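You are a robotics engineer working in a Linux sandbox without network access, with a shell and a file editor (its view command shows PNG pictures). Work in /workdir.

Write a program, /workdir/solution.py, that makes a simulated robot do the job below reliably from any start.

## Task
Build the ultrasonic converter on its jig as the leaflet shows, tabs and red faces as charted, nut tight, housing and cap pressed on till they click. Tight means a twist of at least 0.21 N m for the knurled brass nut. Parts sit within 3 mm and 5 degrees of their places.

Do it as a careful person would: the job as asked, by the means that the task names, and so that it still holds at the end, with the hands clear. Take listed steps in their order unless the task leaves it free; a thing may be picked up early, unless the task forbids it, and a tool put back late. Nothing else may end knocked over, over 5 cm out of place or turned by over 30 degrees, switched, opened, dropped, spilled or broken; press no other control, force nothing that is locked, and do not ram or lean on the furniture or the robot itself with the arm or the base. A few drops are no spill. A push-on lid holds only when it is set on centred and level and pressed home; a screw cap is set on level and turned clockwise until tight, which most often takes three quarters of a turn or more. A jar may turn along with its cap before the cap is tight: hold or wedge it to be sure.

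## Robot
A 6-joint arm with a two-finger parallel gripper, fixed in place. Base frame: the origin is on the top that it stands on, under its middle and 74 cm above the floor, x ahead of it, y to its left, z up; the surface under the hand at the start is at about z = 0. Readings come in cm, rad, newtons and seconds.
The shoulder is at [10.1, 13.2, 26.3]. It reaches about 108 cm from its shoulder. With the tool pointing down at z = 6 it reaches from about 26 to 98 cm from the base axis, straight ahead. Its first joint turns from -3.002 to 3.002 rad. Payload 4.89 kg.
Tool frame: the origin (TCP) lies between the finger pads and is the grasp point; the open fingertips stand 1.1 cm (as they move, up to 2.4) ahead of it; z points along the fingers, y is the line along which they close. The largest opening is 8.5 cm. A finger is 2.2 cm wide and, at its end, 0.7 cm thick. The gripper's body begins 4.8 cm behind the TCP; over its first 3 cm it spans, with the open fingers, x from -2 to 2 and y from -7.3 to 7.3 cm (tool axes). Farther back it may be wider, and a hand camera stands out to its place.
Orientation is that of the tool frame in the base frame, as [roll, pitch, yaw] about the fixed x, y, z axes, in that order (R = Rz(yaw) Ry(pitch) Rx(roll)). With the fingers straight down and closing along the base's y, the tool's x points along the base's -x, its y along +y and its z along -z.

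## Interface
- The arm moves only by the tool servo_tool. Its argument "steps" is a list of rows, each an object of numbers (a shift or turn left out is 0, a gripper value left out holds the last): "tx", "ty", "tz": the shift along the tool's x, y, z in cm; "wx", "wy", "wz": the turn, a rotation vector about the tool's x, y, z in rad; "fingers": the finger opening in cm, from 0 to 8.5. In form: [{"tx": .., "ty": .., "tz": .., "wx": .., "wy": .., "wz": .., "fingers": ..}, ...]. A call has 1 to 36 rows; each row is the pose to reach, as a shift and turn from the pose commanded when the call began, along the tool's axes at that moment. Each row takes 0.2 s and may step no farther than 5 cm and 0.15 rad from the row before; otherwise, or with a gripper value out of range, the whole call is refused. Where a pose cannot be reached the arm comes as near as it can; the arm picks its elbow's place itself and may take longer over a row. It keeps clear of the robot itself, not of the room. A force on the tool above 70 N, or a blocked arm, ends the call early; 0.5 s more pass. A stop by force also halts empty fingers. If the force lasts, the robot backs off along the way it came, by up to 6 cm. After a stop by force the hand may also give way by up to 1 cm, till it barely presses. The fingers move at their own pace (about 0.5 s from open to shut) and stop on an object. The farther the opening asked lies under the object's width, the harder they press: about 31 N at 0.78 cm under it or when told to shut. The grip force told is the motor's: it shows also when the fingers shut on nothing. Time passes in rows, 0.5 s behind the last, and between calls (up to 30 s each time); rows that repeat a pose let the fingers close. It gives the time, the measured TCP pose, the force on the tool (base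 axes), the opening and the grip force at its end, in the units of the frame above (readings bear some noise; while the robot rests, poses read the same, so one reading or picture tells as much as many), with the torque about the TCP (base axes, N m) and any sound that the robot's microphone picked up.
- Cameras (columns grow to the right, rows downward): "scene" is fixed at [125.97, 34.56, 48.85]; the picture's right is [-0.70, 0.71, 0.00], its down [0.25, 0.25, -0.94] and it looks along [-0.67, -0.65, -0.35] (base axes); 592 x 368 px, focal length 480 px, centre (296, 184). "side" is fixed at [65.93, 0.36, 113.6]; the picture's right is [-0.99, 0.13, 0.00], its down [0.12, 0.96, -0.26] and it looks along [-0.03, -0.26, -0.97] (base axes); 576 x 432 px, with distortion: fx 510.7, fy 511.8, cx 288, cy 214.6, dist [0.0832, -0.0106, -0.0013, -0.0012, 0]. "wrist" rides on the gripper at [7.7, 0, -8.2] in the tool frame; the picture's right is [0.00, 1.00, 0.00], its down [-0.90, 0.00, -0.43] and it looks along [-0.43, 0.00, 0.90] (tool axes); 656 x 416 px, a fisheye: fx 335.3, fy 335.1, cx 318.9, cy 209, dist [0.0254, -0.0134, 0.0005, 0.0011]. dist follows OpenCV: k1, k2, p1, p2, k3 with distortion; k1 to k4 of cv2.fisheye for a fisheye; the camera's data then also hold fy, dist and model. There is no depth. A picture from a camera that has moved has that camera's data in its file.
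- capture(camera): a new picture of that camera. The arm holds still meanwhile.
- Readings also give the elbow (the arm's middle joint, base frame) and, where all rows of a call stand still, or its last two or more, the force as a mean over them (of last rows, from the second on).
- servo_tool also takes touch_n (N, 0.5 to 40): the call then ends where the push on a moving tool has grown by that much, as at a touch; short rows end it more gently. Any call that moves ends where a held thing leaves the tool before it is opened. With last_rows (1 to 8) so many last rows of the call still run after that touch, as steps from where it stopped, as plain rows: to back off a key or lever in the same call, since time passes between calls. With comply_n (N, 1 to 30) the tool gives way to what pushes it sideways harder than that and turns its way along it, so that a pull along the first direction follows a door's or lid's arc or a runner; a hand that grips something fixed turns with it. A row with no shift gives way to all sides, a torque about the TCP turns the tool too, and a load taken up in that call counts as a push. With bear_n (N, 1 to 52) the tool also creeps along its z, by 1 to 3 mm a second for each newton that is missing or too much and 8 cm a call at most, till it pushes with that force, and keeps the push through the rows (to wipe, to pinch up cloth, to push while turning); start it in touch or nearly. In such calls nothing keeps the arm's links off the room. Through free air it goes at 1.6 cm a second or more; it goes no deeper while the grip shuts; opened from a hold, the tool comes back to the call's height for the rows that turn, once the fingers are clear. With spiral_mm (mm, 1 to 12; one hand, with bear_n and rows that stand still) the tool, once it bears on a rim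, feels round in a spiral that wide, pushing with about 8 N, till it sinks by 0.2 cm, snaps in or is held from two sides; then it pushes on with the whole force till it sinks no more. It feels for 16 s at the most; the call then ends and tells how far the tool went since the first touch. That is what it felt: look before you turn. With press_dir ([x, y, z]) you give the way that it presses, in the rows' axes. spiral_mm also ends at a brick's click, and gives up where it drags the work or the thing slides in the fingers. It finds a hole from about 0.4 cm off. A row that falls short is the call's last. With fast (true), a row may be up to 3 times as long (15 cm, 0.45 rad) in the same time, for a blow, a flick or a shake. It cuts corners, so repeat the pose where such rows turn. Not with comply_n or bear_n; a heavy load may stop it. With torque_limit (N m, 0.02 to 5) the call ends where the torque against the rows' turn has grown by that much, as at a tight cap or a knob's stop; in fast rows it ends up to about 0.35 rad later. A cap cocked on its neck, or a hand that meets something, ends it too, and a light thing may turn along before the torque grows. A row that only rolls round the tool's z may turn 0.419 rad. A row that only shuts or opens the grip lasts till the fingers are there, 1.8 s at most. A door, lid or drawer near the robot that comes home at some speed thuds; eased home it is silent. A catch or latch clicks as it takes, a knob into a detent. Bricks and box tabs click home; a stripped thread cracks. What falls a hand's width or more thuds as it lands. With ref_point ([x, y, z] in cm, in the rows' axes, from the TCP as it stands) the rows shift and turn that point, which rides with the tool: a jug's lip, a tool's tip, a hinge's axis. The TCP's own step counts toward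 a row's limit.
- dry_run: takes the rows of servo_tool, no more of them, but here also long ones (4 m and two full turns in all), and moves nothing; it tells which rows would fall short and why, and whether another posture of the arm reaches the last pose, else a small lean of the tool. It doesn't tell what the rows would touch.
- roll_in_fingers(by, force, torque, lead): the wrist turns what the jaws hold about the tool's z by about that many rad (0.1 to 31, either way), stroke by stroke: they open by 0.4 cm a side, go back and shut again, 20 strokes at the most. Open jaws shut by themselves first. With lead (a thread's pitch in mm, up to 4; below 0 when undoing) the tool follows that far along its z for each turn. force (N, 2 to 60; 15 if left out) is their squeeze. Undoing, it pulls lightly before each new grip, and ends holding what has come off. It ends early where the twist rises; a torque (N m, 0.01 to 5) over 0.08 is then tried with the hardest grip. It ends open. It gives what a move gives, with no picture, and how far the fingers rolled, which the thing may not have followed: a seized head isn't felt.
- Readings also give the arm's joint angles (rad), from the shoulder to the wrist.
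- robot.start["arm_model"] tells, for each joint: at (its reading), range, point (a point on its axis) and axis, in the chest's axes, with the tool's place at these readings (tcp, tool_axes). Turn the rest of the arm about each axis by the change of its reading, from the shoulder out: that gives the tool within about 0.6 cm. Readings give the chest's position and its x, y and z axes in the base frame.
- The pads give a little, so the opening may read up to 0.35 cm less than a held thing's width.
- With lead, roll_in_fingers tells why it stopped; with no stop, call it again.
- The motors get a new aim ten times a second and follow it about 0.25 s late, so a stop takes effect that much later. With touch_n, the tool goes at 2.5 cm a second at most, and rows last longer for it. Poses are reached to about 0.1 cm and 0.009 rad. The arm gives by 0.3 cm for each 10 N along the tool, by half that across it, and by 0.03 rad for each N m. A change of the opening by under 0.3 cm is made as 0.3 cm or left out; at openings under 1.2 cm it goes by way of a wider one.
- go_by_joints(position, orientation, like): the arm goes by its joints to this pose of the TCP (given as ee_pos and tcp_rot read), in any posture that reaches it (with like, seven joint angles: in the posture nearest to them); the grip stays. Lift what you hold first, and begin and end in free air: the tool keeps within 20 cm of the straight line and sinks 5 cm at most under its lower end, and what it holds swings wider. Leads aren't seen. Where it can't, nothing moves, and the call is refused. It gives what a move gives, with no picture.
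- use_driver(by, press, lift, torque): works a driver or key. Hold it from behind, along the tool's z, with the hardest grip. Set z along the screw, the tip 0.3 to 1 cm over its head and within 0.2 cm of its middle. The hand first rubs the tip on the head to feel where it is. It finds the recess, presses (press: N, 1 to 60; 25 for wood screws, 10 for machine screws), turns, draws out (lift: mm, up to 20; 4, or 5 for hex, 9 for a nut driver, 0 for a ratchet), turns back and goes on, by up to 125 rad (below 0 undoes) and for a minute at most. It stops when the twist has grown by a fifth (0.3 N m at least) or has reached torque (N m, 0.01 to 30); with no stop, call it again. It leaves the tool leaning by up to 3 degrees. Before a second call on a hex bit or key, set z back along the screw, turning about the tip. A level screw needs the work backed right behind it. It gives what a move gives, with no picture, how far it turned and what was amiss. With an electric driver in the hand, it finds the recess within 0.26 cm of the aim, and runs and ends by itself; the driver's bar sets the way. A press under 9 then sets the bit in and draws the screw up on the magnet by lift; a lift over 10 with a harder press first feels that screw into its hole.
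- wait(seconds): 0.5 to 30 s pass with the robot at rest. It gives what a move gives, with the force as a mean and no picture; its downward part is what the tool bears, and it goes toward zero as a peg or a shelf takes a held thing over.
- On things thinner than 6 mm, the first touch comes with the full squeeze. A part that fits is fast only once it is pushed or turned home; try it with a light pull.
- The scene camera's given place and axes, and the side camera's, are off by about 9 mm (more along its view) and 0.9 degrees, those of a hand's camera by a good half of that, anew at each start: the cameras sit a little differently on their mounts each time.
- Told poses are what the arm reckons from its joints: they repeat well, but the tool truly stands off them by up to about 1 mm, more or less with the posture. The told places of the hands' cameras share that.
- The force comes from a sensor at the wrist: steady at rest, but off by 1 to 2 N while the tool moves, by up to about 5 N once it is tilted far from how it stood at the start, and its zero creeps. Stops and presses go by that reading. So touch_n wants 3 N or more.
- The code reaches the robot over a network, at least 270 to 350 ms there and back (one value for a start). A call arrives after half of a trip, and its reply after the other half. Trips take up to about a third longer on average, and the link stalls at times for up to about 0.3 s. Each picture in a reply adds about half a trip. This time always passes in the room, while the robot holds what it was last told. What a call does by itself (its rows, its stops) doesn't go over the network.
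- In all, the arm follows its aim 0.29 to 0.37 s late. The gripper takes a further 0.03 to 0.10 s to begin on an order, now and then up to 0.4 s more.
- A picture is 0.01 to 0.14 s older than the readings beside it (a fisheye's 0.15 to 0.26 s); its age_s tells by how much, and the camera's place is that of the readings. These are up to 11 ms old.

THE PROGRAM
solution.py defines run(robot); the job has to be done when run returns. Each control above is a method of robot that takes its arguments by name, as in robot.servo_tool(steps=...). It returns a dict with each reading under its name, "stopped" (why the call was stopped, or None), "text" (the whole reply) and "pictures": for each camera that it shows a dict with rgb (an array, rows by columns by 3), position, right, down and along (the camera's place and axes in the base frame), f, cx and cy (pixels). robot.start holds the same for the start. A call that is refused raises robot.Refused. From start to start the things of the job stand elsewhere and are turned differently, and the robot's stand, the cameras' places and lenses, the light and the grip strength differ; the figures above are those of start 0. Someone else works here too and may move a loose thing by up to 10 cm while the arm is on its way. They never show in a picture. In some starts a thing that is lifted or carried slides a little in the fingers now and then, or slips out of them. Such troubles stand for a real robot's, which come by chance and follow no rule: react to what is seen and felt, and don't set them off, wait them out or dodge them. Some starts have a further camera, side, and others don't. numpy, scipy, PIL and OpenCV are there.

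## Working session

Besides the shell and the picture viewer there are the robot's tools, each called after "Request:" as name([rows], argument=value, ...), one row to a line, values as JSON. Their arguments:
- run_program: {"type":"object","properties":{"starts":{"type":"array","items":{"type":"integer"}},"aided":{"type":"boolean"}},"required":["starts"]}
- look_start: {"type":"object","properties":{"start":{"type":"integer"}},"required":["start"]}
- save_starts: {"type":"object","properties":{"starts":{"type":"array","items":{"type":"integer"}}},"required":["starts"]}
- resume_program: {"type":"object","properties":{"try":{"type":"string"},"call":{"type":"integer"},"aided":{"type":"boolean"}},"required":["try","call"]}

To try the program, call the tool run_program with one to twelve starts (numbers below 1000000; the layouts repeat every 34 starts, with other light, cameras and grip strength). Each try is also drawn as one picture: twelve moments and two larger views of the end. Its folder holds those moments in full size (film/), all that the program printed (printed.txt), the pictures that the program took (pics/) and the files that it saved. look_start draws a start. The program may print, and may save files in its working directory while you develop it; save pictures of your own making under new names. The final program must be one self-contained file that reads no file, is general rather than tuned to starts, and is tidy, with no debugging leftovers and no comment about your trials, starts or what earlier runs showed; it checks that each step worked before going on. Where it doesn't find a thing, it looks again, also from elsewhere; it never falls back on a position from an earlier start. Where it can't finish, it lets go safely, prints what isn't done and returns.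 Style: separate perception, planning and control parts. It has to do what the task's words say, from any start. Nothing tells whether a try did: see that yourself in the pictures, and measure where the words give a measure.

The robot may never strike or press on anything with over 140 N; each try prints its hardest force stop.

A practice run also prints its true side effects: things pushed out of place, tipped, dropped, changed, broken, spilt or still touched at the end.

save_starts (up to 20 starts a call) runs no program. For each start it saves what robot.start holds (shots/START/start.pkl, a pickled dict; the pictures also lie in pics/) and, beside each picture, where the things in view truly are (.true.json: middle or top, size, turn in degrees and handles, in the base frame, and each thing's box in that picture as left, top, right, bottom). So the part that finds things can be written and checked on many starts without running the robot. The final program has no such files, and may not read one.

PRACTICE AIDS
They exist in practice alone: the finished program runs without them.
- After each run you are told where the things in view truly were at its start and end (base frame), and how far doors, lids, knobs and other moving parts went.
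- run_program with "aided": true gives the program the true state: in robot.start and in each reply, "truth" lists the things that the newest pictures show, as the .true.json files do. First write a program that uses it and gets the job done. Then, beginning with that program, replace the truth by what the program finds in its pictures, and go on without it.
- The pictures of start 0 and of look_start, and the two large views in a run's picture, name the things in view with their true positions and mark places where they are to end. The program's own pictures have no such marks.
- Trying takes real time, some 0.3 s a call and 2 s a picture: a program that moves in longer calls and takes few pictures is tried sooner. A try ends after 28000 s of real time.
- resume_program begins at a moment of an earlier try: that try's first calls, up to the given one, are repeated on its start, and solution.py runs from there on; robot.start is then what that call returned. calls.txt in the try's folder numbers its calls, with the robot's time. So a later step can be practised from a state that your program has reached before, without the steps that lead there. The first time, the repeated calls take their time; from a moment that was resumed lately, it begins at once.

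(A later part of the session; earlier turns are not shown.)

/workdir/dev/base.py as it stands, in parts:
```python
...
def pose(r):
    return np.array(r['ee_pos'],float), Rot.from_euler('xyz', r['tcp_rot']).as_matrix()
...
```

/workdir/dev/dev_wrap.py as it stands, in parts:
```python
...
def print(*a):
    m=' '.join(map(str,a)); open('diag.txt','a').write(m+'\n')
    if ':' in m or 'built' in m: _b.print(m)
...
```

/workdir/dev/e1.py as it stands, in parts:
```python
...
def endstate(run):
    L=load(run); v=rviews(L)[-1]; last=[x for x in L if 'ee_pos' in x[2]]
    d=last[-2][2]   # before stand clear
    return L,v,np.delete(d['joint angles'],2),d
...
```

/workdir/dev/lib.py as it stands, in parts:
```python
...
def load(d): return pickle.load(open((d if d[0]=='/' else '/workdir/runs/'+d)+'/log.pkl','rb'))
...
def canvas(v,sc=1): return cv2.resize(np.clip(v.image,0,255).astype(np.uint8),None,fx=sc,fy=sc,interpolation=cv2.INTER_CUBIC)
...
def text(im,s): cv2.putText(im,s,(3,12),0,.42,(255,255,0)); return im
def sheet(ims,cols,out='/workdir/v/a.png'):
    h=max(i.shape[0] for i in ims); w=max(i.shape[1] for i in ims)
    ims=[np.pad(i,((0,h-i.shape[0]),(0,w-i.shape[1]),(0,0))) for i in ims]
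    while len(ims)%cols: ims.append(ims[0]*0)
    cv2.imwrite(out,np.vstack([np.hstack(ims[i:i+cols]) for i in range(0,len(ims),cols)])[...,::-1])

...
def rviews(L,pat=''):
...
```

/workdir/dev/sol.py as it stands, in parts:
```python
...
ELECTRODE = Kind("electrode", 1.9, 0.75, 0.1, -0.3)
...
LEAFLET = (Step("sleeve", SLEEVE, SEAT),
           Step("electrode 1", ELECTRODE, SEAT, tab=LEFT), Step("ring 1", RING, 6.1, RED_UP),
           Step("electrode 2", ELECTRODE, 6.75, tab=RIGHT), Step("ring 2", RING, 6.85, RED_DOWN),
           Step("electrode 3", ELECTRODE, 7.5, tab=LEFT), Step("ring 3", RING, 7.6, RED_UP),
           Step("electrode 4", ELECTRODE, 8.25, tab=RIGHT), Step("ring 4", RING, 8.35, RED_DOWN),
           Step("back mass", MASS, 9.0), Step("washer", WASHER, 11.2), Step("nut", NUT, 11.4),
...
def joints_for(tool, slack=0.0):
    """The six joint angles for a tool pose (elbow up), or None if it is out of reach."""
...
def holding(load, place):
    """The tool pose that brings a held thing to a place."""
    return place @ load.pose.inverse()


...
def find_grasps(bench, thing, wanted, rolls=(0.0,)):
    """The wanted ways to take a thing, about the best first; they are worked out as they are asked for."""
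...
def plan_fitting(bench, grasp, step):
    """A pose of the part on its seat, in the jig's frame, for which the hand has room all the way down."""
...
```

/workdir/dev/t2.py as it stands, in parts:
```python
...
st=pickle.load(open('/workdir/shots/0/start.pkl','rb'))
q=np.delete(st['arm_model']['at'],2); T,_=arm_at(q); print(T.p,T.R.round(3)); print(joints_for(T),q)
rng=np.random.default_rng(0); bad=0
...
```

```bash
cd /workdir/dev; cat src/s_job.py; cat dev_wrap.py lib.py ed.py calls.py
```

```text
# ----------------------------------------------------------------------------
# The job: fetching parts
# ----------------------------------------------------------------------------

class Fetcher(Scout):
    """Takes parts and sets them down."""

    def __init__(self, robot):
        super().__init__(robot)
        self.last_seen = None

    def fetch(self, step):
        """Take a part so that it can go on its seat."""
        doubts = 0
        for _ in range(12):
            things = self._stock(step)
            plan = next((p for thing in things for p in islice(plan_handling(self.bench, thing, step), 8)
                         if self.travel(backed(p.grasp.tool, STANDOFF), p.grasp.opening)), None)
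            if plan is None:
                doubts += 1
                if doubts > 2 or things[0].on_bolt:
                    raise Trouble("the hand can't get at it")
                self._lose(things[0])
            elif self._is_there(plan.thing) and self._take(plan.thing, plan.grasp.following(plan.thing)):
                if plan.parking is None:
                    return
                self.park(plan.parking)
        raise Trouble("it could not be taken")

    def _stock(self, step):
        """The loose parts that will do for a step, the handiest first; missing ones are looked for."""
        bench = self.bench
        if self.last_seen is not None or not any(t.kind is step.kind for t in bench.loose):
            around, self.last_seen = bench.jig.p if self.last_seen is None else self.last_seen, None
            self.search({step.kind}, [], around, 8)
        things = [t for t in bench.loose if t.kind is step.kind]
        if not things:
            raise Trouble("it was not found")
        things.sort(key=lambda t: (t.pose.axis[2] * step.face < 0, t.lean))
        return [t for t in things if t.on_bolt] or things

    def _lose(self, thing):
        self.bench.loose.remove(thing)
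        self.last_seen = thing.pose.p

    def _is_there(self, thing):
        """Look at a part again from where the hand stands off; tells whether it is about where it was."""
        if thing.on_bolt:
            return True
        sighting = confirm(self.look(), thing, self.bench)
        if sighting.score < 0.7 * SURE:
            self._lose(thing)
            return False
        before, thing.pose = thing.pose, sighting.thing.pose
        return np.linalg.norm(thing.pose.p - before.p) + 3 * thing.pose.angle_to(before) < 0.8

    def reach_in(self, tool):
        """Bring the open fingers round a part; tells whether they got there."""
        hand = self.hand
        if hand.straight(backed(tool, 2.5), touch_n=8) and not hand.straight(tool, 0.3, touch_n=5):
            hand.shift(0.2 * UP)
        return np.linalg.norm(hand.pose.p - tool.p) < 0.4

    def _take(self, thing, grasp):
        hand = self.hand
        if self.reach_in(grasp.tool):
            hand.fingers(grasp.width - (0.9 if thing.kind is HOUSING else 0.5))
        if not hand.holds(grasp.width):
            hand.fingers(grasp.opening)
            hand.straight(backed(grasp.tool, STANDOFF))
            self._lose(thing)
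            if thing.on_bolt:
                raise Dropped("it could not be gripped")
            return False
        self.bench.loose.remove(thing)
        load = hand.pose.inverse() @ thing.pose
        shift = (grasp.load.pose.p - load.p) * [0, 1, 0]
        self.grasp = replace(grasp, load=thing.at(load.shifted(shift)))
        self.look()
        hand.follow(line(hand.pose, grasp.way_out[0], 0.5) + line(*grasp.way_out, 2))
        return True

    def check_load(self):
        """Look at the held part and note how it lies in the fingers; gives the view."""
        if not self.hand.holds(self.grasp.width):
            raise Dropped("it is no longer in the fingers")
        view = self.look()
        self.grasp = replace(self.grasp, load=self.grasp.load.at(view.hand.inverse() @ fit_held(view, self.held).thing.pose))
        return view

    @property
    def held(self):
        return self.grasp.load.at(self.hand.pose @ self.grasp.load.pose)

    def let_go(self):
        self.hand.fingers(self.grasp.opening)
        thing, self.grasp = self.held, None
        return thing

    def note_drop(self):
        """Open the fingers, in case the part still hangs in them, and draw back from where it fell."""
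        hand = self.hand
        if self.grasp is not None:
            self.last_seen = self.let_go().pose.p * [1, 1, 0]
        if hand.pose.p[2] < 9:
            hand.straight(backed(hand.pose, 5), touch_n=8)

    def park(self, place):
        """Set the held part down gently."""
        hand = self.hand
        if place is None or not self.travel(holding(self.grasp.load, place).shifted(3 * UP)):
            raise Trouble("there is no way to a free spot")
        self.check_load()
        tool = holding(self.grasp.load, place)
        hand.straight(tool.shifted(0.8 * UP), touch_n=6)
        thing = self.lower(tool.p[2] - 0.5, 0.08)
        if thing.lean < 0.2 or thing.lean > 1.45:
            self.bench.loose.append(levelled(thing, self.bench))
        else:
            self.last_seen = thing.pose.p

    def lower(self, height, step):
        """Lower the held part till it touches, let go and draw back; gives the part."""
        hand = self.hand
        hand.shift((height - hand.pose.p[2]) * UP, step, touch_n=3)
        hand.shift(0.12 * UP)
        thing = self.let_go()
        hand.straight(backed(hand.pose, STANDOFF), 1.5)
        return thing

    def put_aside(self, step):
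        """Park the held part the way up that it is."""
        self.park(plan_parking(self.bench, self.grasp, level_tilts(self.grasp, self.held), step))


# ----------------------------------------------------------------------------
# The job: building
# ----------------------------------------------------------------------------

PITCH = 0.15            # of the bolt's thread
THREAD_START = 12.4     # the nut's foot, set on the bolt but not yet turned
TIGHT = 0.33            # N m
TAB_SLACK = np.radians(3.2)
PUSHES = {HOUSING: (20, 30, 42), CAP: (14, 20, 28)}


class Builder(Fetcher):
    """Goes through the leaflet's steps."""

    def do(self, step):
        """Bring a part to its seat and see that it is home; take it off and try again if it is not."""
        for _ in range(8):
            try:
                fastened = self._bring(step)
            except Dropped as trouble:
                print(f"{step.name}: {trouble}")
                self.note_drop()
                fastened = False
            if self.last_seen is not None and level_gap(self.last_seen, self.bench.jig.p) > 8:
                continue
            thing, home = self._inspect(step, fastened)
            if step.kind in FASTENED and not home and thing is not None and sits_square(thing, step):
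                thing, home = self._inspect(step, self._fasten(step, thing))
            self.last_seen = self.bench.jig.p if thing is None else None
            if home:
                self.bench.built.append(Thing(step.kind, self.bench.jig @ step.seat))
                return
            self.bench.loose += [] if thing is None else [thing]
        raise Trouble("it did not go home")

    def _bring(self, step):
        """Fetch a part and set it on; tells whether it clicked or got tight."""
        fit = {NUT: self._screw_on, HOUSING: self._press_on, CAP: self._press_on}.get(step.kind, self._stack)
        for _ in range(3):
            self.fetch(step)
            for _ in range(2):
                seat = plan_fitting(self.bench, self.grasp, step) if fits_on(step, self.grasp, 0.2) else None
                try:
                    if seat is not None:
                        return fit(step, seat, self._aim(step, seat))
                except Snagged as trouble:
                    print(f"{step.name}: {trouble}")
                    self.hand.shift(max(0.0, step.foot + hover_rise(step) - self.held.foot) * UP, 0.4, touch_n=14)
                    self.check_load()
            self.put_aside(step)
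        raise Trouble("it could not be set on")

    def _aim(self, step, seat):
        """Hover over the seat and look; gives the tool pose that has the held part right on it."""
        rise = hover_rise(step) * UP
        tool = holding(self.grasp.load, self.bench.jig @ seat)
        if not self.travel(tool.shifted(rise + 1.5 * UP)):
            raise Snagged("there is no way to the jig")
        for _ in range(3):
            self.hand.straight(tool.shifted(rise), touch_n=8)
            view = self.check_load()
            before, tool = tool, holding(self.grasp.load, find_seat(view, self.bench, self.held, step) @ seat)
            if before.angle_to(tool) > 0.2:
                raise Snagged("it has turned in the fingers")
            if level_gap(before.p, tool.p) < 0.3 and before.angle_to(tool) < 0.05:
                break
        return tool

    def _thread_on(self, step, seat, tool):
        """Feel the part over the bolt's tip and the sleeve's rim, and down to where it is let go."""
        hand = self.hand
        end = THREAD_START - step.foot if step.kind is NUT else release_gap(self.grasp, seat)
        ledges = [BOLT_TOP] + [SEAT + SLEEVE.height] * (step.kind in (ELECTRODE, RING))
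        for ledge in np.array(ledges) - step.foot:
            hand.straight(tool.shifted((ledge + 0.3) * UP), 0.5, touch_n=4)
            nudge = hand.feel_down(tool.shifted(max(ledge - 0.5, end) * UP), 0.07, 3.5)
            if nudge is None:
                raise Snagged("it does not go on the bolt")
            tool = tool.shifted(nudge)
        if hand.feel_down(tool.shifted(end * UP), 0.2, 9, 0.25) is None:
            raise Snagged("it does not go down the bolt")

    def _stack(self, step, seat, tool):
        self._thread_on(step, seat, tool)
        self.look()
        self.let_go()
        return False

    def _screw_on(self, step, seat, tool):
        self._thread_on(step, seat, tool)
        self.let_go()
        return self._tighten(tool)

    def _tighten(self, tool):
        """Turn the nut down, keeping over the bolt; `tool` is the hand's pose once the nut is down."""
        hand = self.hand
        for _ in range(6):
            if hand.screw(4 * np.pi, TIGHT, 10 * PITCH):
                return True
            swing = bearing(hand.pose.R[:, 0]) - bearing(tool.R[:, 0])
            hand.straight(Pose(tool.p + max(hand.pose.p[2] - tool.p[2], -0.1) * UP, turn(swing * UP) @ tool.R))
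        return False

    def _press_on(self, step, seat, tool):
        hand, clicks = self.hand, self.hand.clicks
        start, pace = (0.3, 0.25) if step.kind is HOUSING else (1.0, 0.07)
        hand.straight(tool.shifted((hover_rise(step) - 0.6) * UP), 0.5, touch_n=6)
        if hand.feel_down(tool.shifted(start * UP), pace, 5) is None:
            raise Snagged("it does not go on")
        clicked = hand.clicks > clicks or hand.press_home(PUSHES[step.kind])
        self.let_go()
        return clicked

    def _fasten(self, step, thing):
        """Tighten a nut that already sits on the bolt, or press housing or cap home with the fingertips."""
        hand, thing = self.hand, thing.at(self.bench.jig @ step.seat.shifted((thing.foot - step.foot) * UP))
        for grasp in islice(find_grasps(self.bench, thing, partial(fits_on, step)), 4):
            if step.kind is NUT:
                if self.travel(backed(grasp.tool, STANDOFF), grasp.opening) and self.reach_in(grasp.tool):
                    return self._tighten(grasp.tool.shifted((step.foot - thing.foot) * UP))
                continue
            top = thing.pose.out((step.kind.height / 2 + CONNECTOR[1] * (step.kind is HOUSING)) * UP)
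            tool = Pose(top + fingertip(0) * UP, grasp.tool.R)
            if self.travel(tool.shifted(3 * UP)):
                hand.fingers(0)
                hand.straight(tool.shifted(-0.5 * UP), 0.15, touch_n=4)
                return hand.press_home(PUSHES[step.kind])
        return False

    def _inspect(self, step, fastened):
        """Look at the stack from up to three sides; gives the part if it is on the bolt, and whether it is home."""
        hand, bench = self.hand, self.bench
        hand.shift(max(step.foot + hover_rise(step) + 3.5 - hand.pose.p[2], 1.0) * UP, 1.5)
        seat, views = bench.jig @ step.seat, [self.look()]
        for swing in (0.0, 2.1, -2.1):
            side = (bearing(hand.pose.R[:, 0]) if step.tab is None else seat.yaw) + swing
            views += self.look_at(seat.p, 20 + step.kind.height / 2, (-0.3, -0.15, 0.0), side + np.array([0, 0.5, -0.5]))
            sighting = find_on_bolt(views, step, bench)
            thing = sighting.thing if sighting.score > 0.75 * SURE else None
            print(step.name, "%.2f" % sighting.score, seat.into(sighting.thing.pose.p), np.degrees([sighting.thing.lean, wrap(sighting.thing.pose.yaw - seat.yaw)]))
            if thing is not None and is_seated(thing, step, seat, fastened):
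                return thing, True
        return thing, False

    def give_up(self, step):
        """Set down what is in the fingers, on a free spot if there is a way to one."""
        try:
            if self.grasp is not None:
                self.put_aside(step)
        except Dropped:
            self.note_drop()
        except Trouble:
            self.lower(0.0, 0.3)

    def stand_clear(self):
        self.hand.straight(backed(self.hand.pose, 6), touch_n=8)


def sits_square(thing, step):
    """Whether a part stands level and the right way up, low enough to be fastened from there."""
    return (thing.lean < 0.08 and (step.kind.two_way or thing.pose.axis[2] * step.face > 0)
            and -0.5 < thing.foot - step.foot < 1.4)


def is_seated(thing, step, seat, fastened):
    """Whether a part on the bolt is as the leaflet and the chart have it."""
    if step.kind in FASTENED:
        return fastened and sits_square(thing, step) and thing.foot - step.foot < 0.4
    return (sits_square(thing, step) and thing.foot - step.foot < 0.25
            and (step.tab is None or abs(wrap(thing.pose.yaw - seat.yaw)) < TAB_SLACK))


def run(robot):
    builder = Builder(robot)
    left = list(LEAFLET)
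    try:
        builder.survey()
        while left:
            builder.do(left[0])
            left.pop(0)
        print("The converter is built.")
    except (Trouble, robot.Refused) as trouble:
        print(f"Stopped at the {left[0].name}: {trouble}. Not done: {', '.join(step.name for step in left)}.")
        builder.give_up(left[0])
    builder.stand_clear()

# ---- dev harness
import pickle, traceback, time as _time, sys as _sys
np.set_printoptions(precision=2,suppress=True,linewidth=200)
class Rec:
    def __init__(s,robot):
        s.r=robot; s.start=robot.start; s.Refused=robot.Refused; s.log=[('start',{},dict(robot.start),'')]; s.states=[]
    def __getattr__(s,name):
        f=getattr(s.r,name)
        def call(**kw):
            fr=_sys._getframe(1); names=[]; step=''; B=None
            while fr:
                if fr.f_code.co_name=='run': break
                names.append(fr.f_code.co_name)
                if fr.f_code.co_name=='do': step=fr.f_locals['step'].name
                if isinstance(fr.f_locals.get('self'),Scout): B=fr.f_locals['self']
                fr=fr.f_back
            tag=step+':'+'/'.join(n for n in names[::-1] if n not in('do','follow','picture','<genexpr>','<listcomp>'))
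            r=f(**kw); d=dict(r)
            if name!='capture': d.pop('truth',None); d.pop('pictures',None)
            elif B is not None: d['state']=_freeze(B)
            s.log.append((name,kw,d,tag)); return r
        return call
    def save(s): pickle.dump(s.log,open('log.pkl','wb'))
def _plain(x):
    if isinstance(x,Kind): return ('Kind',x.name)
    if hasattr(x,'__dataclass_fields__'): return (type(x).__name__,{k:_plain(getattr(x,k)) for k in x.__dataclass_fields__})
    if isinstance(x,list): return [_plain(y) for y in x]
    return x.copy() if isinstance(x,np.ndarray) else x
def _freeze(B): return {k:_plain(v) for k,v in vars(B).items() if k not in('hand','report')}
import builtins as _b
def print(*a):
    m=' '.join(map(str,a)); open('diag.txt','a').write(m+'\n')
    if ':' in m or 'built' in m: _b.print(m)
_run=run
def run(robot):
    R=Rec(robot)
    try: _run(R)
    except BaseException: traceback.print_exc(file=_sys.stdout)
    finally: R.save()
from sol import *
import pickle,time,glob,os,sys
np.set_printoptions(precision=2,suppress=True,linewidth=200)
KINDS={'white insulating sleeve':SLEEVE,'copper electrode':ELECTRODE,'piezo ring':RING,'steel back mass':MASS,'thick washer':WASHER,'knurled brass nut':NUT,'black converter housing':HOUSING,'red dust cap':CAP}
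def load(d): return pickle.load(open((d if d[0]=='/' else '/workdir/runs/'+d)+'/log.pkl','rb'))
def views(L,tag=None,mount=None):
    out=[]; s=L[0][2]
    for i,(n,k,d,t) in enumerate(L):
        if 'ee_pos' in d: s=d
        if n=='capture' and 'wrist' in d['pictures'] and (tag is None or t.startswith(tag)):
            v=View(d['pictures']['wrist'],mount,Pose(np.array(s['ee_pos']),Rotation.from_euler('xyz',s['tcp_rot']).as_matrix()),s['grip_width'])
            v.truth=d.get('truth',[]); v.tag=t; v.index=i; v.raw=d['pictures']['wrist']['rgb']; out.append(v)
    return out
def canvas(v,sc=1): return cv2.resize(np.clip(v.image,0,255).astype(np.uint8),None,fx=sc,fy=sc,interpolation=cv2.INTER_CUBIC)
def dots(im,v,P,sc=1,col=(255,255,0),r=10):
    for u in v.project(P): cv2.circle(im,tuple(np.round(((np.clip(u,-99,999)+.5)*sc-.5)*16).astype(int)),r,col,-1,cv2.LINE_AA,4)
    return im
def draw(im,v,outline,pose,sc=1,col=(255,255,0)):
    P=pose.out(outline(pose.into(v.pose.p))[:,:3]); return dots(im,v,P[v.shows(P)],sc,col)
def crop(im,v,p,half,sc=1):
    u=(v.project(np.array(p,float))*sc).astype(int); h=int(half*sc); im=np.pad(im,((h,h),(h,h),(0,0))); u=np.clip(u,0,[im.shape[1]-2*h,im.shape[0]-2*h]); return np.ascontiguousarray(im[u[1]:u[1]+2*h,u[0]:u[0]+2*h])
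def text(im,s): cv2.putText(im,s,(3,12),0,.42,(255,255,0)); return im
def sheet(ims,cols,out='/workdir/v/a.png'):
    h=max(i.shape[0] for i in ims); w=max(i.shape[1] for i in ims)
    ims=[np.pad(i,((0,h-i.shape[0]),(0,w-i.shape[1]),(0,0))) for i in ims]
    while len(ims)%cols: ims.append(ims[0]*0)
    cv2.imwrite(out,np.vstack([np.hstack(ims[i:i+cols]) for i in range(0,len(ims),cols)])[...,::-1])

def cached(s):
    fn='/workdir/dev/cache/%s.pkl'%s
    name='013_start%d'%s if isinstance(s,int) else s
    L=load(name); V=views(L)
    if not os.path.exists(fn):
        os.makedirs('/workdir/dev/cache',exist_ok=True)
        f=calibrate([v for v in V if v.tag=='jig'][-5:]); pickle.dump((f.pose.p,f.pose.R,f.mount),open(fn,'wb'))
    p,R,m=pickle.load(open(fn,'rb'))
    for v in V: v.remount(m)
    T={}
    for v in V:
        for x in v.truth: T[(x['name'],tuple(x['centre']))]=x
    return Pose(p,R),V,list(T.values())
STARTS=[0,1,3,4,5,6,7,8,9,10,11]
M0=np.array([0.02,-0.21,0.44,-0.011,0.006,-0.002])
def old(run):
    out=[]
    for r in pickle.load(open('/workdir/runs/%s_start0/log.pkl'%run,'rb')):
        if 'wrist' not in r['pictures']: continue
        s=r['state']; v=View(r['pictures']['wrist'],M0,Pose(np.array(s['ee_pos']),Rotation.from_euler('xyz',s['tcp_rot']).as_matrix()),s['grip_width']); v.tag=r['tag']; v.truth=r.get('truth',[]); out.append(v)
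    return out
def true_thing(x):
    K=KINDS[x['name']]; c=np.array(x['centre'],float); yaw=np.radians(x['yaw'])
    if K is HOUSING and x['tilt']==90:
        a=heading(yaw); return Thing(K,Pose(np.r_[(c-0.65*a)[:2],2.85],np.stack([-UP,np.cross(a,-UP),a],1)))
    if K is ELECTRODE: c=c-0.25*heading(yaw)
    c[2]=x['foot_top_z'][0]+K.height/2
    return Thing(K,Pose(c,turn(yaw*UP)@turn([np.radians(x['tilt']),0,0])))

import sol as _sol
ALLK={k.name:k for k in KINDS.values()}
def thaw(x):
    if isinstance(x,tuple) and len(x)==2 and x[0]=='Kind': return ALLK[x[1]]
    if isinstance(x,tuple) and len(x)==2 and isinstance(x[1],dict):
        C=getattr(_sol,x[0]); return C(**{k:thaw(v) for k,v in x[1].items() if k in C.__dataclass_fields__})
    if isinstance(x,list): return [thaw(y) for y in x]
    return x
def rviews(L,pat=''):
    import re
    out=[]
    for v in views(L):
        if re.search(pat,v.tag):
            st={k:thaw(x) for k,x in L[v.index][2].get('state',{}).items()}
            v.st=st; v.bench=st.get('bench'); v.grasp=st.get('grasp')
            if st.get('mount') is not None: v.remount(st['mount'])
            out.append(v)
    return out
def last(s): return os.path.basename(sorted(glob.glob('/workdir/runs/*_start%d'%s))[-1])
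def sub(fn,old,new,cnt=1):
    s=open('/workdir/dev/src/'+fn).read(); assert old in s,(fn,old); open('/workdir/dev/src/'+fn,'w').write(s.replace(old,new,cnt))
def between(fn,start,end,new):
    s=open('/workdir/dev/src/'+fn).read(); i=s.index(start); j=s.index(end,i+1) if end else len(s); open('/workdir/dev/src/'+fn,'w').write(s[:i]+new+s[j:])
from lib import *
import re
L=load(sys.argv[1] if '_' in sys.argv[1] else last(int(sys.argv[1]))); pat=sys.argv[2] if len(sys.argv)>2 else ''
lo,hi=(map(int,sys.argv[3].split('-')) if len(sys.argv)>3 else (0,9999))
for i,(n,k,d,t) in enumerate(L):
    if re.search(pat,t) and lo<=i<=hi:
        st=[s for s in LEAFLET if t.startswith(s.name+':')]
        t=re.sub(r'/straight|/look$|fetch/|look_at/|_','',t.split(':')[1])[-28:]
        if n=='capture':
            T=[x for x in d.get('truth',[]) if st and KINDS.get(x['name']) is st[0].kind]; T.sort(key=lambda x:np.linalg.norm(np.array(x['centre'])-P))
            print(i,t,'PIC',*[(x['centre'],int(x['yaw']),x['tilt']) for x in T[:2] if np.linalg.norm(np.array(x['centre'])-P)<30]); continue
        P=np.array(d['ee_pos']); R=Rotation.from_euler('xyz',d['tcp_rot']).as_matrix()
        print(i,t,P,'t%d'%np.degrees(np.arccos(-R[2,2])),'Fz',d['contact_force'][2],'w',d['grip_width'],int(d['grip_force']),(d.get('stopped') or '')[8:50],d.get('heard') or '')
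        continue
    if 'ee_pos' in d: P=np.array(d['ee_pos'])
```

```bash
cd /workdir/dev; cat x1.py; ls ../runs | tail -30; python calls.py 017_start13 'nut:.*(thread|screw|tighten|aim)'; cat e3.py; cat e1.py; cat e6.py
```

```text
def run(robot):
    np.set_printoptions(precision=2,suppress=True)
    h=Hand(robot)
    def st(t): print(t,h.pose.p,h.reply['contact_force'],h.opening,(h.reply.get('stopped') or '')[:60],h.reply.get('heard'),h.reply.get('fingers rolled'))
    st('start')
    h.shift(-1.3*UP,0.07,touch_n=5); st('down')
    h.shift(0.5*UP,0.07,touch_n=5); st('up')
    h.shift(-1.0*UP,0.07,touch_n=5); st('down')
    h.fingers(4.3); st('open')
    h.screw(4*np.pi,0.3,1.5); st('screw')
013_start8
013_start9
014_start0
015_start0
016_start1
016_start10
016_start11
016_start12
016_start2
016_start3
016_start4
016_start5
016_start6
016_start7
016_start8
016_start9
017_start13
017_start14
017_start15
017_start17
017_start18
017_start20
017_start22
017_start23
017_start24
017_start26
017_start30
017_start33
018_start18
019_start13
274 bring/aim/travel [ 27.74 -43.91  18.14] t0 Fz -1.8 w 2.75 15  
275 bring/aim [ 27.68 -44.03  16.71] t0 Fz -1.0 w 2.75 15  
276 bring/aim/checkload PIC ([27.6, -44.0, 14.7], 109, 0)
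277 bring/screwon/threadon [ 27.63 -44.03  15.86] t1 Fz -1.3 w 2.75 15  
278 ng/screwon/threadon/feeldown [ 27.59 -44.04  15.1 ] t1 Fz -0.9 w 2.75 15  
279 ng/screwon/threadon/feeldown [ 27.58 -44.05  15.01] t1 Fz 0.0 w 2.72 15  
280 bring/screwon/letgo/fingers [ 27.5  -44.06  15.  ] t1 Fz -0.4 w 4.28 0  
281 bring/screwon/tighten/screw [ 27.6  -44.05  14.64] t2 Fz -1.1 w 4.15 0  
282 bring/screwon/tighten [ 27.59 -44.03  14.64] t1 Fz -0.9 w 4.11 0  
283 bring/screwon/tighten/screw [ 27.61 -44.04  14.26] t2 Fz -0.2 w 4.11 0  
284 bring/screwon/tighten [ 27.6  -44.02  14.25] t1 Fz 0.0 w 4.11 0  
285 bring/screwon/tighten/screw [ 27.61 -44.06  13.93] t1 Fz -0.3 w 4.15 0  
286 bring/screwon/tighten [ 27.61 -44.06  13.93] t1 Fz -0.3 w 4.15 0  
287 bring/screwon/tighten/screw [ 27.6  -44.06  13.93] t1 Fz -0.7 w 4.15 0 t at the wrist rose to the torque asked fo 
from e1 import *
from sol import _raw_grasps
from collections import Counter
def why(B,th,rolls=(0.0,)):
    rest=replace(B,loose=[t for t in B.loose if t is not th]); others=rest.solids()
    for tilt in TILTS:
        C=Counter()
        for g in _raw_grasps(th,tilt,rolls,0.7,others):
            tool=g.tool; st=[tool,backed(tool,3),backed(tool,STANDOFF),*g.way_out]
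            if not all(joints_for(p) is not None for p in st): C['ik']+=1
            elif finger_room(tool,g.opening,th.solids())<=0.05: C['self']+=1
            elif finger_room(tool,g.width,others)<=0.03: C['closed']+=1
            elif not all(finger_room(p,g.opening,others)>=0.05 for p in st): C['fingers']+=1
            elif not all(arm_room(joints_for(p),others)>=1 for p in st): C['arm %.1f'%min(arm_room(joints_for(p),others) for p in st)]+=1
            else: C['ok']+=1
        print(round(np.degrees(tilt)),dict(C))
if __name__=='__main__':
    L,v,q,d=endstate('016_start8'); B=v.bench
    th=[t for t in B.loose if t.kind is NUT][0]; why(B,th)
    for t in B.loose: print(t.kind.name,t.pose.p)
    L,v,q,d=endstate('016_start9'); B=v.bench
    for th in B.loose:
        if th.kind is ELECTRODE: print(th.pose.p,th.pose.axis); why(B,th)
from lib import *
def endstate(run):
    L=load(run); v=rviews(L)[-1]; last=[x for x in L if 'ee_pos' in x[2]]
    d=last[-2][2]   # before stand clear
    return L,v,np.delete(d['joint angles'],2),d
if __name__=='__main__':
    L,v,q,d=endstate('016_start4')
    B=v.bench; print(B.jig.p,np.degrees(B.jig.yaw),[(c.p,np.degrees(c.yaw)) for c in B.cards],[b.p for b in B.boards])
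    th=levelled(v.grasp.load.at(v.hand@v.grasp.load.pose),B); th.pose.p[:2]=[9.4,-57.1]
    B.loose.append(th); print(th.pose.p, q, d['ee_pos'])
    step=LEAFLET[12]
    for k,p in enumerate(islice(plan_handling(B,th,step),8)):
        g=backed(p.grasp.tool,STANDOFF)
        print(k,p.parking is None,g.p,joints_for(g),plan_path(q,g,p.grasp.opening,B.solids()) is not None)
    t=arm_at(q)[0]; print('room at start',finger_room(t,7.2,B.solids()),arm_room(q,B.solids()))
from lib import *
import re
for run in sys.argv[1:]:
    L=load(run)
    for i,(n,k,d,t) in enumerate(L):
        if 'left the tool' in (d.get('stopped') or ''):
            K=[s for s in LEAFLET if t.startswith(s.name+':')][0].kind
            row=int(re.search(r'row (\d+)',d['stopped']).group(1)); P=np.array(d['ee_pos'])
            def near(rng):
                for j in rng:
                    T=[x for x in L[j][2].get('truth',[]) if KINDS.get(x['name']) is K] if L[j][0]=='capture' else []
                    T.sort(key=lambda x:level_gap(x['centre'],P))
                    if T: return j,T[0]['centre'],T[0]['yaw'],T[0]['tilt']
            print(run[4:],i,t.split(':')[0],t.split('/')[-1],'row',row,'of',len(k['steps']),P,'w',L[i-1][2].get('grip_width',L[i-2][2].get('grip_width')),d['grip_width'],d.get('heard'),'before',near(range(i-1,0,-1)),'after',near(range(i+1,len(L))))
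```

```bash
cd /workdir/dev; cat > f1.py <<'E'
from e3 import *
L,v,q,d=endstate('017_start24'); B=v.bench
print(L[0][2]['arm_model'])
print(B.jig.p,np.degrees(B.jig.yaw),[t.kind.name for t in B.built])
step=LEAFLET[len(B.built)]; print(step)
for th in B.loose:
    if th.kind is ELECTRODE:
        print(th.pose.p,np.degrees(th.pose.yaw))
        rest=replace(B,loose=[t for t in B.loose if t is not th])
        for g in islice(find_grasps(rest,th,partial(fits_on,step)),12):
            seat=step.seat; tool=holding(g.load,B.jig@seat)
            print('  ',np.degrees(g.slant).round(),g.load.pose.p,joints_for(g.tool),joints_for(tool,0.5),plan_fitting(rest,g,step) is not None)
E
python f1.py
```

```text
{'at': [-1.982, 0.73775, 0.0, 0.74805, 1.48667, 1.57132, -1.98374], 'range': [[-2.96706, 2.96706], [-1.65806, 1.95477], [0.0, 0.0], [0.03491, 2.86234], [-1.15192, 4.76475], [-2.96706, 2.96706], [-3.05433, 3.05433]], 'point': [[6.0, 0.0, 0.0], [18.65, -5.52, 0.0], [18.65, -5.52, 0.0], [-4.78, -26.48, 31.45], [-20.39, -62.29, 34.79], [-8.75, -67.36, 34.79], [-12.76, -76.53, 24.79]], 'axis': [[0.0, 0.0, 1.0], [0.9167, -0.3997, 0.0], [0.0, 0.0, 0.0], [0.9167, -0.3997, 0.0], [-0.9167, 0.3997, 0.0], [0.3997, 0.9167, -0.0009], [-0.0008, -0.0006, -1.0]], 'slides': [False, False, False, False, False, False, False], 'tcp': [-12.77, -76.54, 10.59], 'tool_axes': [[-1.0, -0.0018, 0.0008], [-0.0018, 1.0, -0.0006], [-0.0008, -0.0006, -1.0]]}
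[ 22.59 -54.1   -0.02] -90.05648139708939 ['sleeve', 'electrode', 'piezo ring', 'electrode', 'piezo ring']
Step(name='electrode 3', kind=Kind(name='electrode', radius=1.9, bore=0.75, height=0.1, grip=-0.3, two_way=False, closed=False, bevel=0.0), foot=7.5, face=1, tab=3.141592653589793)
[ 11.79 -79.73   2.05] 115.09704075739155
   0.0 [2.55 0.   2.62] [-1.68  0.94  1.24  2.18  1.57  2.59] [-1.51  0.43  2.03  2.46  1.57 -3.08] False
   -0.0 [-2.55 -0.    2.62] [-1.68  0.94  1.24  2.18  1.57 -0.55] [-1.51  0.43  2.03  2.46  1.57  0.06] True
   10.0 [ 2.44 -0.    3.25] [-1.72  0.88  1.41  2.44  1.47  2.56] [-1.5   0.41  2.16  2.74  1.58 -3.07] False
   -10.0 [2.58 0.   2.36] [-1.65  1.02  1.04  1.91  1.66  2.63] [-1.51  0.48  1.88  2.19  1.56 -3.09] False
   -10.0 [-2.44  0.    3.25] [-1.72  0.88  1.41  2.44  1.47 -0.58] [-1.5   0.41  2.16  2.74  1.58  0.07] True
   10.0 [-2.58 -0.    2.36] [-1.65  1.02  1.04  1.91  1.66 -0.51] [-1.51  0.48  1.88  2.19  1.56  0.06] True
   20.0 [2.2  0.   3.84] [-1.75  0.86  1.55  2.7   1.37  2.55] [-1.5   0.42  2.28  3.05  1.6  -3.07] False
   -20.0 [2.59 0.   2.09] [-1.63  1.14  0.78  1.61  1.73  2.67] [-1.52  0.56  1.73  1.94  1.55 -3.09] False
   -20.0 [-2.2  -0.    3.84] [-1.75  0.86  1.55  2.7   1.37 -0.59] [-1.5   0.42  2.28  3.05  1.6   0.07] True
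   20.0 [-2.59 -0.    2.09] [-1.63  1.14  0.78  1.61  1.73 -0.47] [-1.52  0.56  1.73  1.94  1.55  0.05] True
   30.0 [ 1.83 -0.    4.35] [-1.79  0.87  1.66  2.96  1.26  2.55] [-1.49  0.48  2.37  3.38  1.61 -3.07] False
   -30.0 [-1.83  0.    4.35] [-1.79  0.87  1.66  2.96  1.26 -0.59] [-1.49  0.48  2.37  3.38  1.61  0.07] True
```

```bash
cd /workdir/dev; cat ../runs/017_start24/diag.txt; python calls.py 017_start24 'electrode 3' | head -70
```

```text
sleeve 0.66 [-0.02 -0.01  0.01] [ 0.06 -0.  ]
electrode 1 0.81 [0.03 0.05 0.  ] [ 0.08 -1.91]
ring 1 0.59 [-0.04 -0.08 -0.02] [ 0.02 -0.  ]
electrode 2 0.53 [-0.05 -0.07  0.02] [  0.06 -33.25]
electrode 2 0.67 [-0.04 -0.07  0.02] [ 0.05 -2.03]
ring 2 0.63 [-0.09  0.09 -0.03] [0.06 0.  ]
Stopped at the electrode 3: it could not be taken. Not done: electrode 3, ring 3, electrode 4, ring 4, back mass, washer, nut, housing, cap.
135 bring/travel [ 17.8  -81.22  11.63] t0 Fz 0.0 w 2.49 0  
136 bring/isthere PIC ([17.6, -78.8, 2.6], -88, 0) ([11.6, -79.4, 2.6], 115, 0)
137 bring/take/reachin [ 17.83 -81.17   7.22] t0 Fz 0.6 w 2.49 0  
138 bring/take/reachin [ 17.77 -81.14   4.62] t0 Fz 0.3 w 2.49 0  
139 bring/take/fingers [ 17.76 -81.16   4.63] t0 Fz 0.5 w 0.99 21  
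140 bring/take PIC ([17.6, -78.8, 2.6], -87, 0) ([11.6, -79.4, 2.6], 115, 0)
141 bring/take [ 17.79 -81.17  11.69] t0 Fz -0.4 w 0.99 20  
142 bring/park/travel [ 32.   -74.57   5.66] t0 Fz -0.4 w 0.99 21  
143 bring/park/checkload PIC ([31.5, -72.3, 3.6], -79, 0) ([11.6, -79.4, 2.6], 115, 0)
144 bring/park [ 31.87 -74.56   3.47] t1 Fz 0.5 w 0.99 20  
145 bring/park/lower/shift [ 31.86 -74.6    2.64] t1 Fz 1.2 w 0.99 20 in row 14: the force on the tool changed b 
146 bring/park/lower/shift [ 31.84 -74.6    2.75] t1 Fz 0.5 w 0.99 21  
147 ing/park/lower/letgo/fingers [ 31.84 -74.6    2.75] t1 Fz 0.6 w 2.52 0  
148 bring/park/lower [ 31.82 -74.46   9.77] t1 Fz -0.2 w 2.52 0  
149 bring/travel [ 31.97 -74.67   9.63] t0 Fz -0.4 w 2.52 0  
150 bring/isthere PIC ([31.6, -72.4, 0.6], -82, 0) ([11.6, -79.4, 2.6], 115, 0)
151 bring/take/reachin [ 31.97 -74.68   5.2 ] t0 Fz 0.4 w 2.52 0  
152 bring/take/reachin [ 31.97 -74.71   2.63] t0 Fz 0.8 w 2.52 0  
153 bring/take/fingers [ 31.88 -74.79   2.65] t0 Fz 0.9 w 0.99 21  
154 bring/take PIC ([31.5, -72.4, 0.6], -82, 0) ([11.6, -79.4, 2.6], 115, 0)
155 bring/take [ 31.96 -74.66   9.67] t0 Fz -0.9 w 0.99 20  
156 bring/park/travel [ 32.06 -74.68   5.72] t0 Fz 0.5 w 0.99 20  
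157 bring/park/checkload PIC ([31.6, -72.3, 3.7], -80, 0) ([11.6, -79.4, 2.6], 115, 0)
158 bring/park [ 31.84 -74.63   3.45] t0 Fz 0.2 w 0.99 21  
159 bring/park/lower/shift [ 31.8  -74.73   2.66] t0 Fz 1.2 w 0.99 21 in row 14: the force on the tool changed b 
160 bring/park/lower/shift [ 31.83 -74.74   2.73] t0 Fz 0.4 w 0.99 20  
161 ing/park/lower/letgo/fingers [ 31.83 -74.74   2.73] t0 Fz 0.3 w 2.52 0  
162 bring/park/lower [ 31.8  -74.77   9.76] t0 Fz -0.1 w 2.52 0  
163 bring/travel [ 32.04 -74.7    9.62] t0 Fz 0.0 w 2.52 0  
164 bring/isthere PIC ([31.5, -72.3, 0.6], -82, 0) ([11.6, -79.4, 2.6], 115, 0)
165 bring/take/reachin [ 31.86 -74.65   5.24] t0 Fz 0.3 w 2.52 0  
166 bring/take/reachin [ 31.85 -74.67   2.65] t0 Fz 0.8 w 2.52 0  
167 bring/take/fingers [ 31.85 -74.67   2.65] t0 Fz 0.7 w 0.99 21  
168 bring/take PIC ([31.5, -72.3, 0.6], -82, 0) ([11.6, -79.4, 2.6], 115, 0)
169 bring/take [ 31.83 -74.66   9.67] t0 Fz 0.0 w 0.99 21  
170 bring/park/travel [ 31.98 -74.63   5.59] t0 Fz 0.1 w 0.99 20  
171 bring/park/checkload PIC ([31.5, -72.3, 3.6], -80, 0) ([11.6, -79.4, 2.6], 115, 0)
172 bring/park [ 31.95 -74.65   3.47] t0 Fz 0.8 w 0.99 21  
173 bring/park/lower/shift [ 32.01 -74.63   2.62] t0 Fz 1.7 w 0.99 20 in row 15: the force on the tool changed b 
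174 bring/park/lower/shift [ 32.01 -74.63   2.71] t0 Fz 0.2 w 0.99 21  
175 ing/park/lower/letgo/fingers [ 32.01 -74.64   2.71] t0 Fz 0.4 w 2.52 0  
176 bring/park/lower [ 31.99 -74.66   9.71] t0 Fz 0.1 w 2.52 0  
177 bring/travel [ 31.98 -74.66   9.71] t0 Fz 0.0 w 2.52 0  
178 bring/isthere PIC ([31.5, -72.3, 0.6], -79, 0) ([11.6, -79.4, 2.6], 115, 0)
179 bring/take/reachin [ 31.99 -74.59   5.13] t0 Fz 0.6 w 2.52 0  
180 bring/take/reachin [ 32.09 -74.67   2.71] t0 Fz 0.7 w 2.52 0  
181 bring/take/fingers [ 32.09 -74.67   2.72] t0 Fz 1.0 w 0.99 20  
182 bring/take PIC ([31.5, -72.3, 0.6], -77, 1) ([11.6, -79.4, 2.6], 115, 0)
183 bring/take [ 32.01 -74.63   9.66] t0 Fz -0.1 w 0.99 21  
184 bring/park/travel [ 32.02 -74.66   5.68] t0 Fz 0.4 w 0.99 21  
185 bring/park/checkload PIC ([31.5, -72.3, 3.6], -78, 1) ([11.6, -79.4, 2.6], 115, 0)
186 bring/park [ 31.9  -74.67   3.54] t0 Fz 1.1 w 0.99 20  
187 bring/park/lower/shift [ 31.94 -74.65   2.7 ] t0 Fz 1.5 w 0.99 21 in row 16: the force on the tool changed b 
188 bring/park/lower/shift [ 31.94 -74.65   2.78] t0 Fz 0.2 w 0.99 20  
189 ing/park/lower/letgo/fingers [ 31.94 -74.65   2.78] t0 Fz 0.5 w 2.52 0  
190 bring/park/lower [ 31.9  -74.68   9.79] t0 Fz 0.5 w 2.52 0  
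191 bring/travel [ 31.99 -74.62   9.68] t0 Fz 0.1 w 2.52 0  
192 bring/isthere PIC ([31.6, -72.2, 0.6], -82, 0) ([11.6, -79.4, 2.6], 115, 0)
193 bring/take/reachin [ 32.03 -74.58   5.21] t0 Fz 0.9 w 2.52 0  
194 bring/take/reachin [ 31.88 -74.57   2.62] t0 Fz 0.5 w 2.52 0  
195 bring/take/fingers [ 31.88 -74.57   2.63] t0 Fz 0.5 w 0.99 20  
196 bring/take PIC ([31.5, -72.2, 0.6], -83, 0) ([11.6, -79.4, 2.6], 115, 0)
197 bring/take [ 31.98 -74.62   9.66] t0 Fz -0.5 w 0.99 20  
198 bring/park/travel [ 32.   -74.57   5.67] t0 Fz 0.7 w 0.99 21  
199 bring/park/checkload PIC ([31.6, -72.2, 3.7], -81, 0) ([11.6, -79.4, 2.6], 115, 0)
200 bring/park [ 32.11 -74.64   3.43] t0 Fz 0.7 w 0.99 21  
201 bring/park/lower/shift [ 32.13 -74.65   2.6 ] t0 Fz 1.2 w 0.99 20 in row 14: the force on the tool changed b 
202 bring/park/lower/shift [ 32.13 -74.63   2.71] t0 Fz 0.7 w 0.99 20  
203 ing/park/lower/letgo/fingers [ 32.13 -74.63   2.71] t0 Fz 0.5 w 2.52 0  
204 bring/park/lower [ 32.17 -74.64   9.71] t0 Fz 0.2 w 2.52 0  Exception ignored on flushing sys.stdout:
BrokenPipeError: [Errno 32] Broken pipe
```

```bash
cd /workdir/dev; python e6.py $(ls ../runs | grep -E '^01[67]'); python - <<'E'
from lib import *
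L=load('017_start30')
for n,k,d,t in L:
    if 'left the tool' in (d.get('stopped') or ''): print(d['text']); break
E
```

```text
start12 277 back mass travel row 13 of 22 [ 74.14 -36.38  16.8 ] w 3.75 3.32 thud before (275, [94.4, -36.3, 1.1], -23.0, 0) after (280, [77.4, -38.9, 1.1], 75.0, 0)
start2 236 ring 4 _take row 7 of 7 [ 33.49 -22.38  11.26] w 3.74 3.33 None before (235, [33.4, -22.5, 2.3], -96.0, 179) after (239, [33.5, -22.5, 2.3], -94.0, 180)
start2 353 housing travel row 21 of 21 [ 16.36 -71.22   6.71] w 5.67 4.79 None before (351, [30.4, -89.0, 2.9], 69.0, 90) after (356, [18.8, -73.5, 2.8], 45.0, 90)
start9 53 electrode 1 _take row 7 of 7 [ 35.39 -83.34  10.96] w 3.69 3.15 None before (52, [35.3, -83.4, 2.7], 144.0, 3) after (56, [35.4, -82.0, 2.5], 143.0, 25)
start14 312 housing travel row 22 of 24 [ 12.35 -61.07  12.78] w 5.68 4.62 None before (310, [12.7, -70.5, 2.9], -154.0, 90) after (315, [19.2, -70.2, 2.9], 46.0, 90)
start17 100 electrode 2 _take row 7 of 7 [ 30.8  -78.    11.74] w 0.99 0.53 None before (99, [32.1, -76.0, 2.6], -120.0, 1) after (103, [30.0, -79.3, 1.8], -101.0, 0)
start18 276 nut travel row 9 of 9 [ 50.96 -27.56  18.09] w 2.73 2.25 thud before (274, [66.9, -39.2, 0.6], -123.0, 0) after (279, [55.5, -34.6, 1.4], -149.0, 90)
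start18 350 housing _take row 7 of 7 [ 15.18 -35.05   9.47] w 5.67 4.85 None before (349, [12.1, -32.6, 2.9], 52.0, 90) after (353, [7.5, -34.6, 2.9], -127.0, 90)
start23 54 electrode 1 _take row 8 of 8 [ 25.53 -79.    11.72] w 1.01 0.51 None before (53, [25.9, -81.2, 2.6], 100.0, 1) after (57, [24.9, -75.8, 1.8], 98.0, 0)
start23 284 electrode 4 _take row 8 of 8 [ 12.06 -54.46   9.73] w 1.01 0.51 None before (283, [12.5, -56.7, 0.6], 100.0, 0) after (287, [12.8, -57.2, 0.6], 98.0, 0)
start26 192 electrode 4 _take row 8 of 8 [ 36.87 -27.07  11.62] w 0.99 0.35 None before (191, [34.5, -26.6, 2.6], -15.0, 1) after (195, [40.2, -25.5, 1.3], 38.0, 21)
start30 406 housing travel row 7 of 22 [ 28.26 -34.52  13.57] w 5.68 4.8 None before (404, [11.7, -33.9, 2.9], -109.0, 90) after (409, [18.3, -35.9, 3.5], -103.0, 82)
start30 437 housing travel row 7 of 10 [ 52.91 -25.59  27.22] w 5.53 4.84 thud before (435, [63.2, -6.6, 5.2], -3.0, 0) after (440, [60.7, -23.8, 3.6], 32.0, 96)
time_s: 978.3
ee_pos: [28.26, -34.52, 13.57]
tcp_rot: [-2.939, 0.346, 0.48]
contact_force: [-0.7, 0.4, 0.7]
wrist_torque: [-0.09, -0.11, 0.07]
grip_width: 4.8
grip_force: 0.0
joint angles: [-1.126, 0.237, 0.0, 2.194, 2.229, 1.916, 1.606]
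elbow: [10.89, -8.71, 67.62]
joints allow a turn about the tool's z of: [1.396, -4.538]
chest position: [-0.01, -0.02, 26.32]
chest axes: [[1.0, 0.0, 0.0], [0.0, 1.0, 0.0], [0.0, 0.0, 1.0]]
stopped in row 7: the held thing left the tool; the commanded pose is now the measured one
```

```bash
cd /workdir/dev; cat > f2.py <<'E'
from e3 import *
L=load('017_start30'); V=[v for v in rviews(L) if v.index>437]
B=V[-1].bench; print(B.jig.p,np.degrees(B.jig.yaw))
ims=[]
for v in V:
    print(v.index,v.tag.split('/')[-4:],v.pose.p)
for v in V[:9]:
    ims.append(text(canvas(v),str(v.index)))
sheet(ims,3)
E
python f2.py
```

```text
[ 51.05 -27.45  -0.07] 179.81726230393411
440 ['housing:_inspect', 'look'] [ 44.78 -25.83  36.62]
442 ['housing:_inspect', 'look_at', 'look'] [ 37.59 -27.47  30.16]
444 ['housing:_inspect', 'look_at', 'look'] [ 51.59 -40.75  30.15]
446 ['housing:_inspect', 'look_at', 'look'] [ 37.55 -27.47  30.13]
448 ['_stock', 'search', 'look_at', 'look'] [ 43.2  -24.91  32.64]
450 ['_take_stock', 'examine', 'look_at', 'look'] [ 60.42 -26.16  28.8 ]
453 ['_take_stock', 'examine', 'look_at', 'look'] [ 77.46 -17.28  26.41]
456 ['_take_stock', 'examine', 'look_at', 'look'] [ 55.76 -29.91  26.39]
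458 ['_stock', 'search', 'look_at', 'look'] [ 41.32 -36.98  32.66]
460 ['_take_stock', 'examine', 'look_at', 'look'] [ 31.43 -35.05  28.77]
463 ['_take_stock', 'examine', 'look_at', 'look'] [ 50.52 -32.68  26.35]
466 ['_take_stock', 'examine', 'look_at', 'look'] [ 25.71 -37.12  26.34]
468 ['_take_stock', 'examine', 'look_at', 'look'] [ 33.55 -33.63  29.75]
471 ['_take_stock', 'examine', 'look_at', 'look'] [ 50.72 -24.85  27.2 ]
474 ['_take_stock', 'examine', 'look_at', 'look'] [ 29.03 -37.58  27.32]
476 ['_take_stock', 'examine', 'look_at', 'look'] [ 60.64 -29.29  27.73]
479 ['_take_stock', 'examine', 'look_at', 'look'] [ 68.13 -11.54  25.29]
482 ['_take_stock', 'examine', 'look_at', 'look'] [ 59.54 -35.19  25.24]
484 ['_stock', 'search', 'look_at', 'look'] [ 56.15 -41.82  32.66]
486 ['_take_stock', 'examine', 'look_at', 'look'] [ 26.31 -38.96  28.72]
489 ['_take_stock', 'examine', 'look_at', 'look'] [ 39.32 -24.94  26.24]
492 ['_take_stock', 'examine', 'look_at', 'look'] [ 23.15 -44.19  26.12]
494 ['_stock', 'search', 'look_at', 'look'] [ 45.23 -29.44  32.59]
496 ['_stock', 'search', 'look_at', 'look'] [ 63.92 -28.49  32.71]
498 ['_stock', 'search', 'look_at', 'look'] [ 44.96 -41.61  32.65]
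500 ['_stock', 'search', 'look_at', 'look'] [ 55.19 -41.65  32.54]
502 ['_take_stock', 'examine', 'look_at', 'look'] [ 33.7  -39.62  29.56]
505 ['_take_stock', 'examine', 'look_at', 'look'] [ 41.11 -21.83  27.04]
507 ['_take_stock', 'examine', 'look_at', 'look'] [ 44.15 -40.93  27.1 ]
509 ['_stock', 'search', 'look_at', 'look'] [ 55.34 -23.76  32.66]
511 ['_stock', 'search', 'look_at', 'look'] [ 63.32 -23.7   32.62]
513 ['_stock', 'search', 'look_at', 'look'] [ 67.26 -35.65  32.77]
515 ['_stock', 'search', 'look_at', 'look'] [ 50.   -38.21  32.62]
517 ['_take_stock', 'examine', 'look_at', 'look'] [ 36.99 -36.4   27.02]
519 ['_take_stock', 'examine', 'look_at', 'look'] [ 37.6  -21.23  24.51]
521 ['_take_stock', 'examine', 'look_at', 'look'] [ 41.58 -40.13  24.5 ]
523 ['_stock', 'search', 'look_at', 'look'] [ 71.18 -51.59  32.81]
525 ['_stock', 'search', 'look_at', 'look'] [ 33.71 -16.52  28.61]
527 ['_stock', 'search', 'look_at', 'look'] [ 67.64 -20.63  32.47]
529 ['_stock', 'search', 'look_at', 'look'] [ 51.34 -23.64  32.66]
531 ['_stock', 'search', 'look_at', 'look'] [ 26.36 -34.52  22.28]
```

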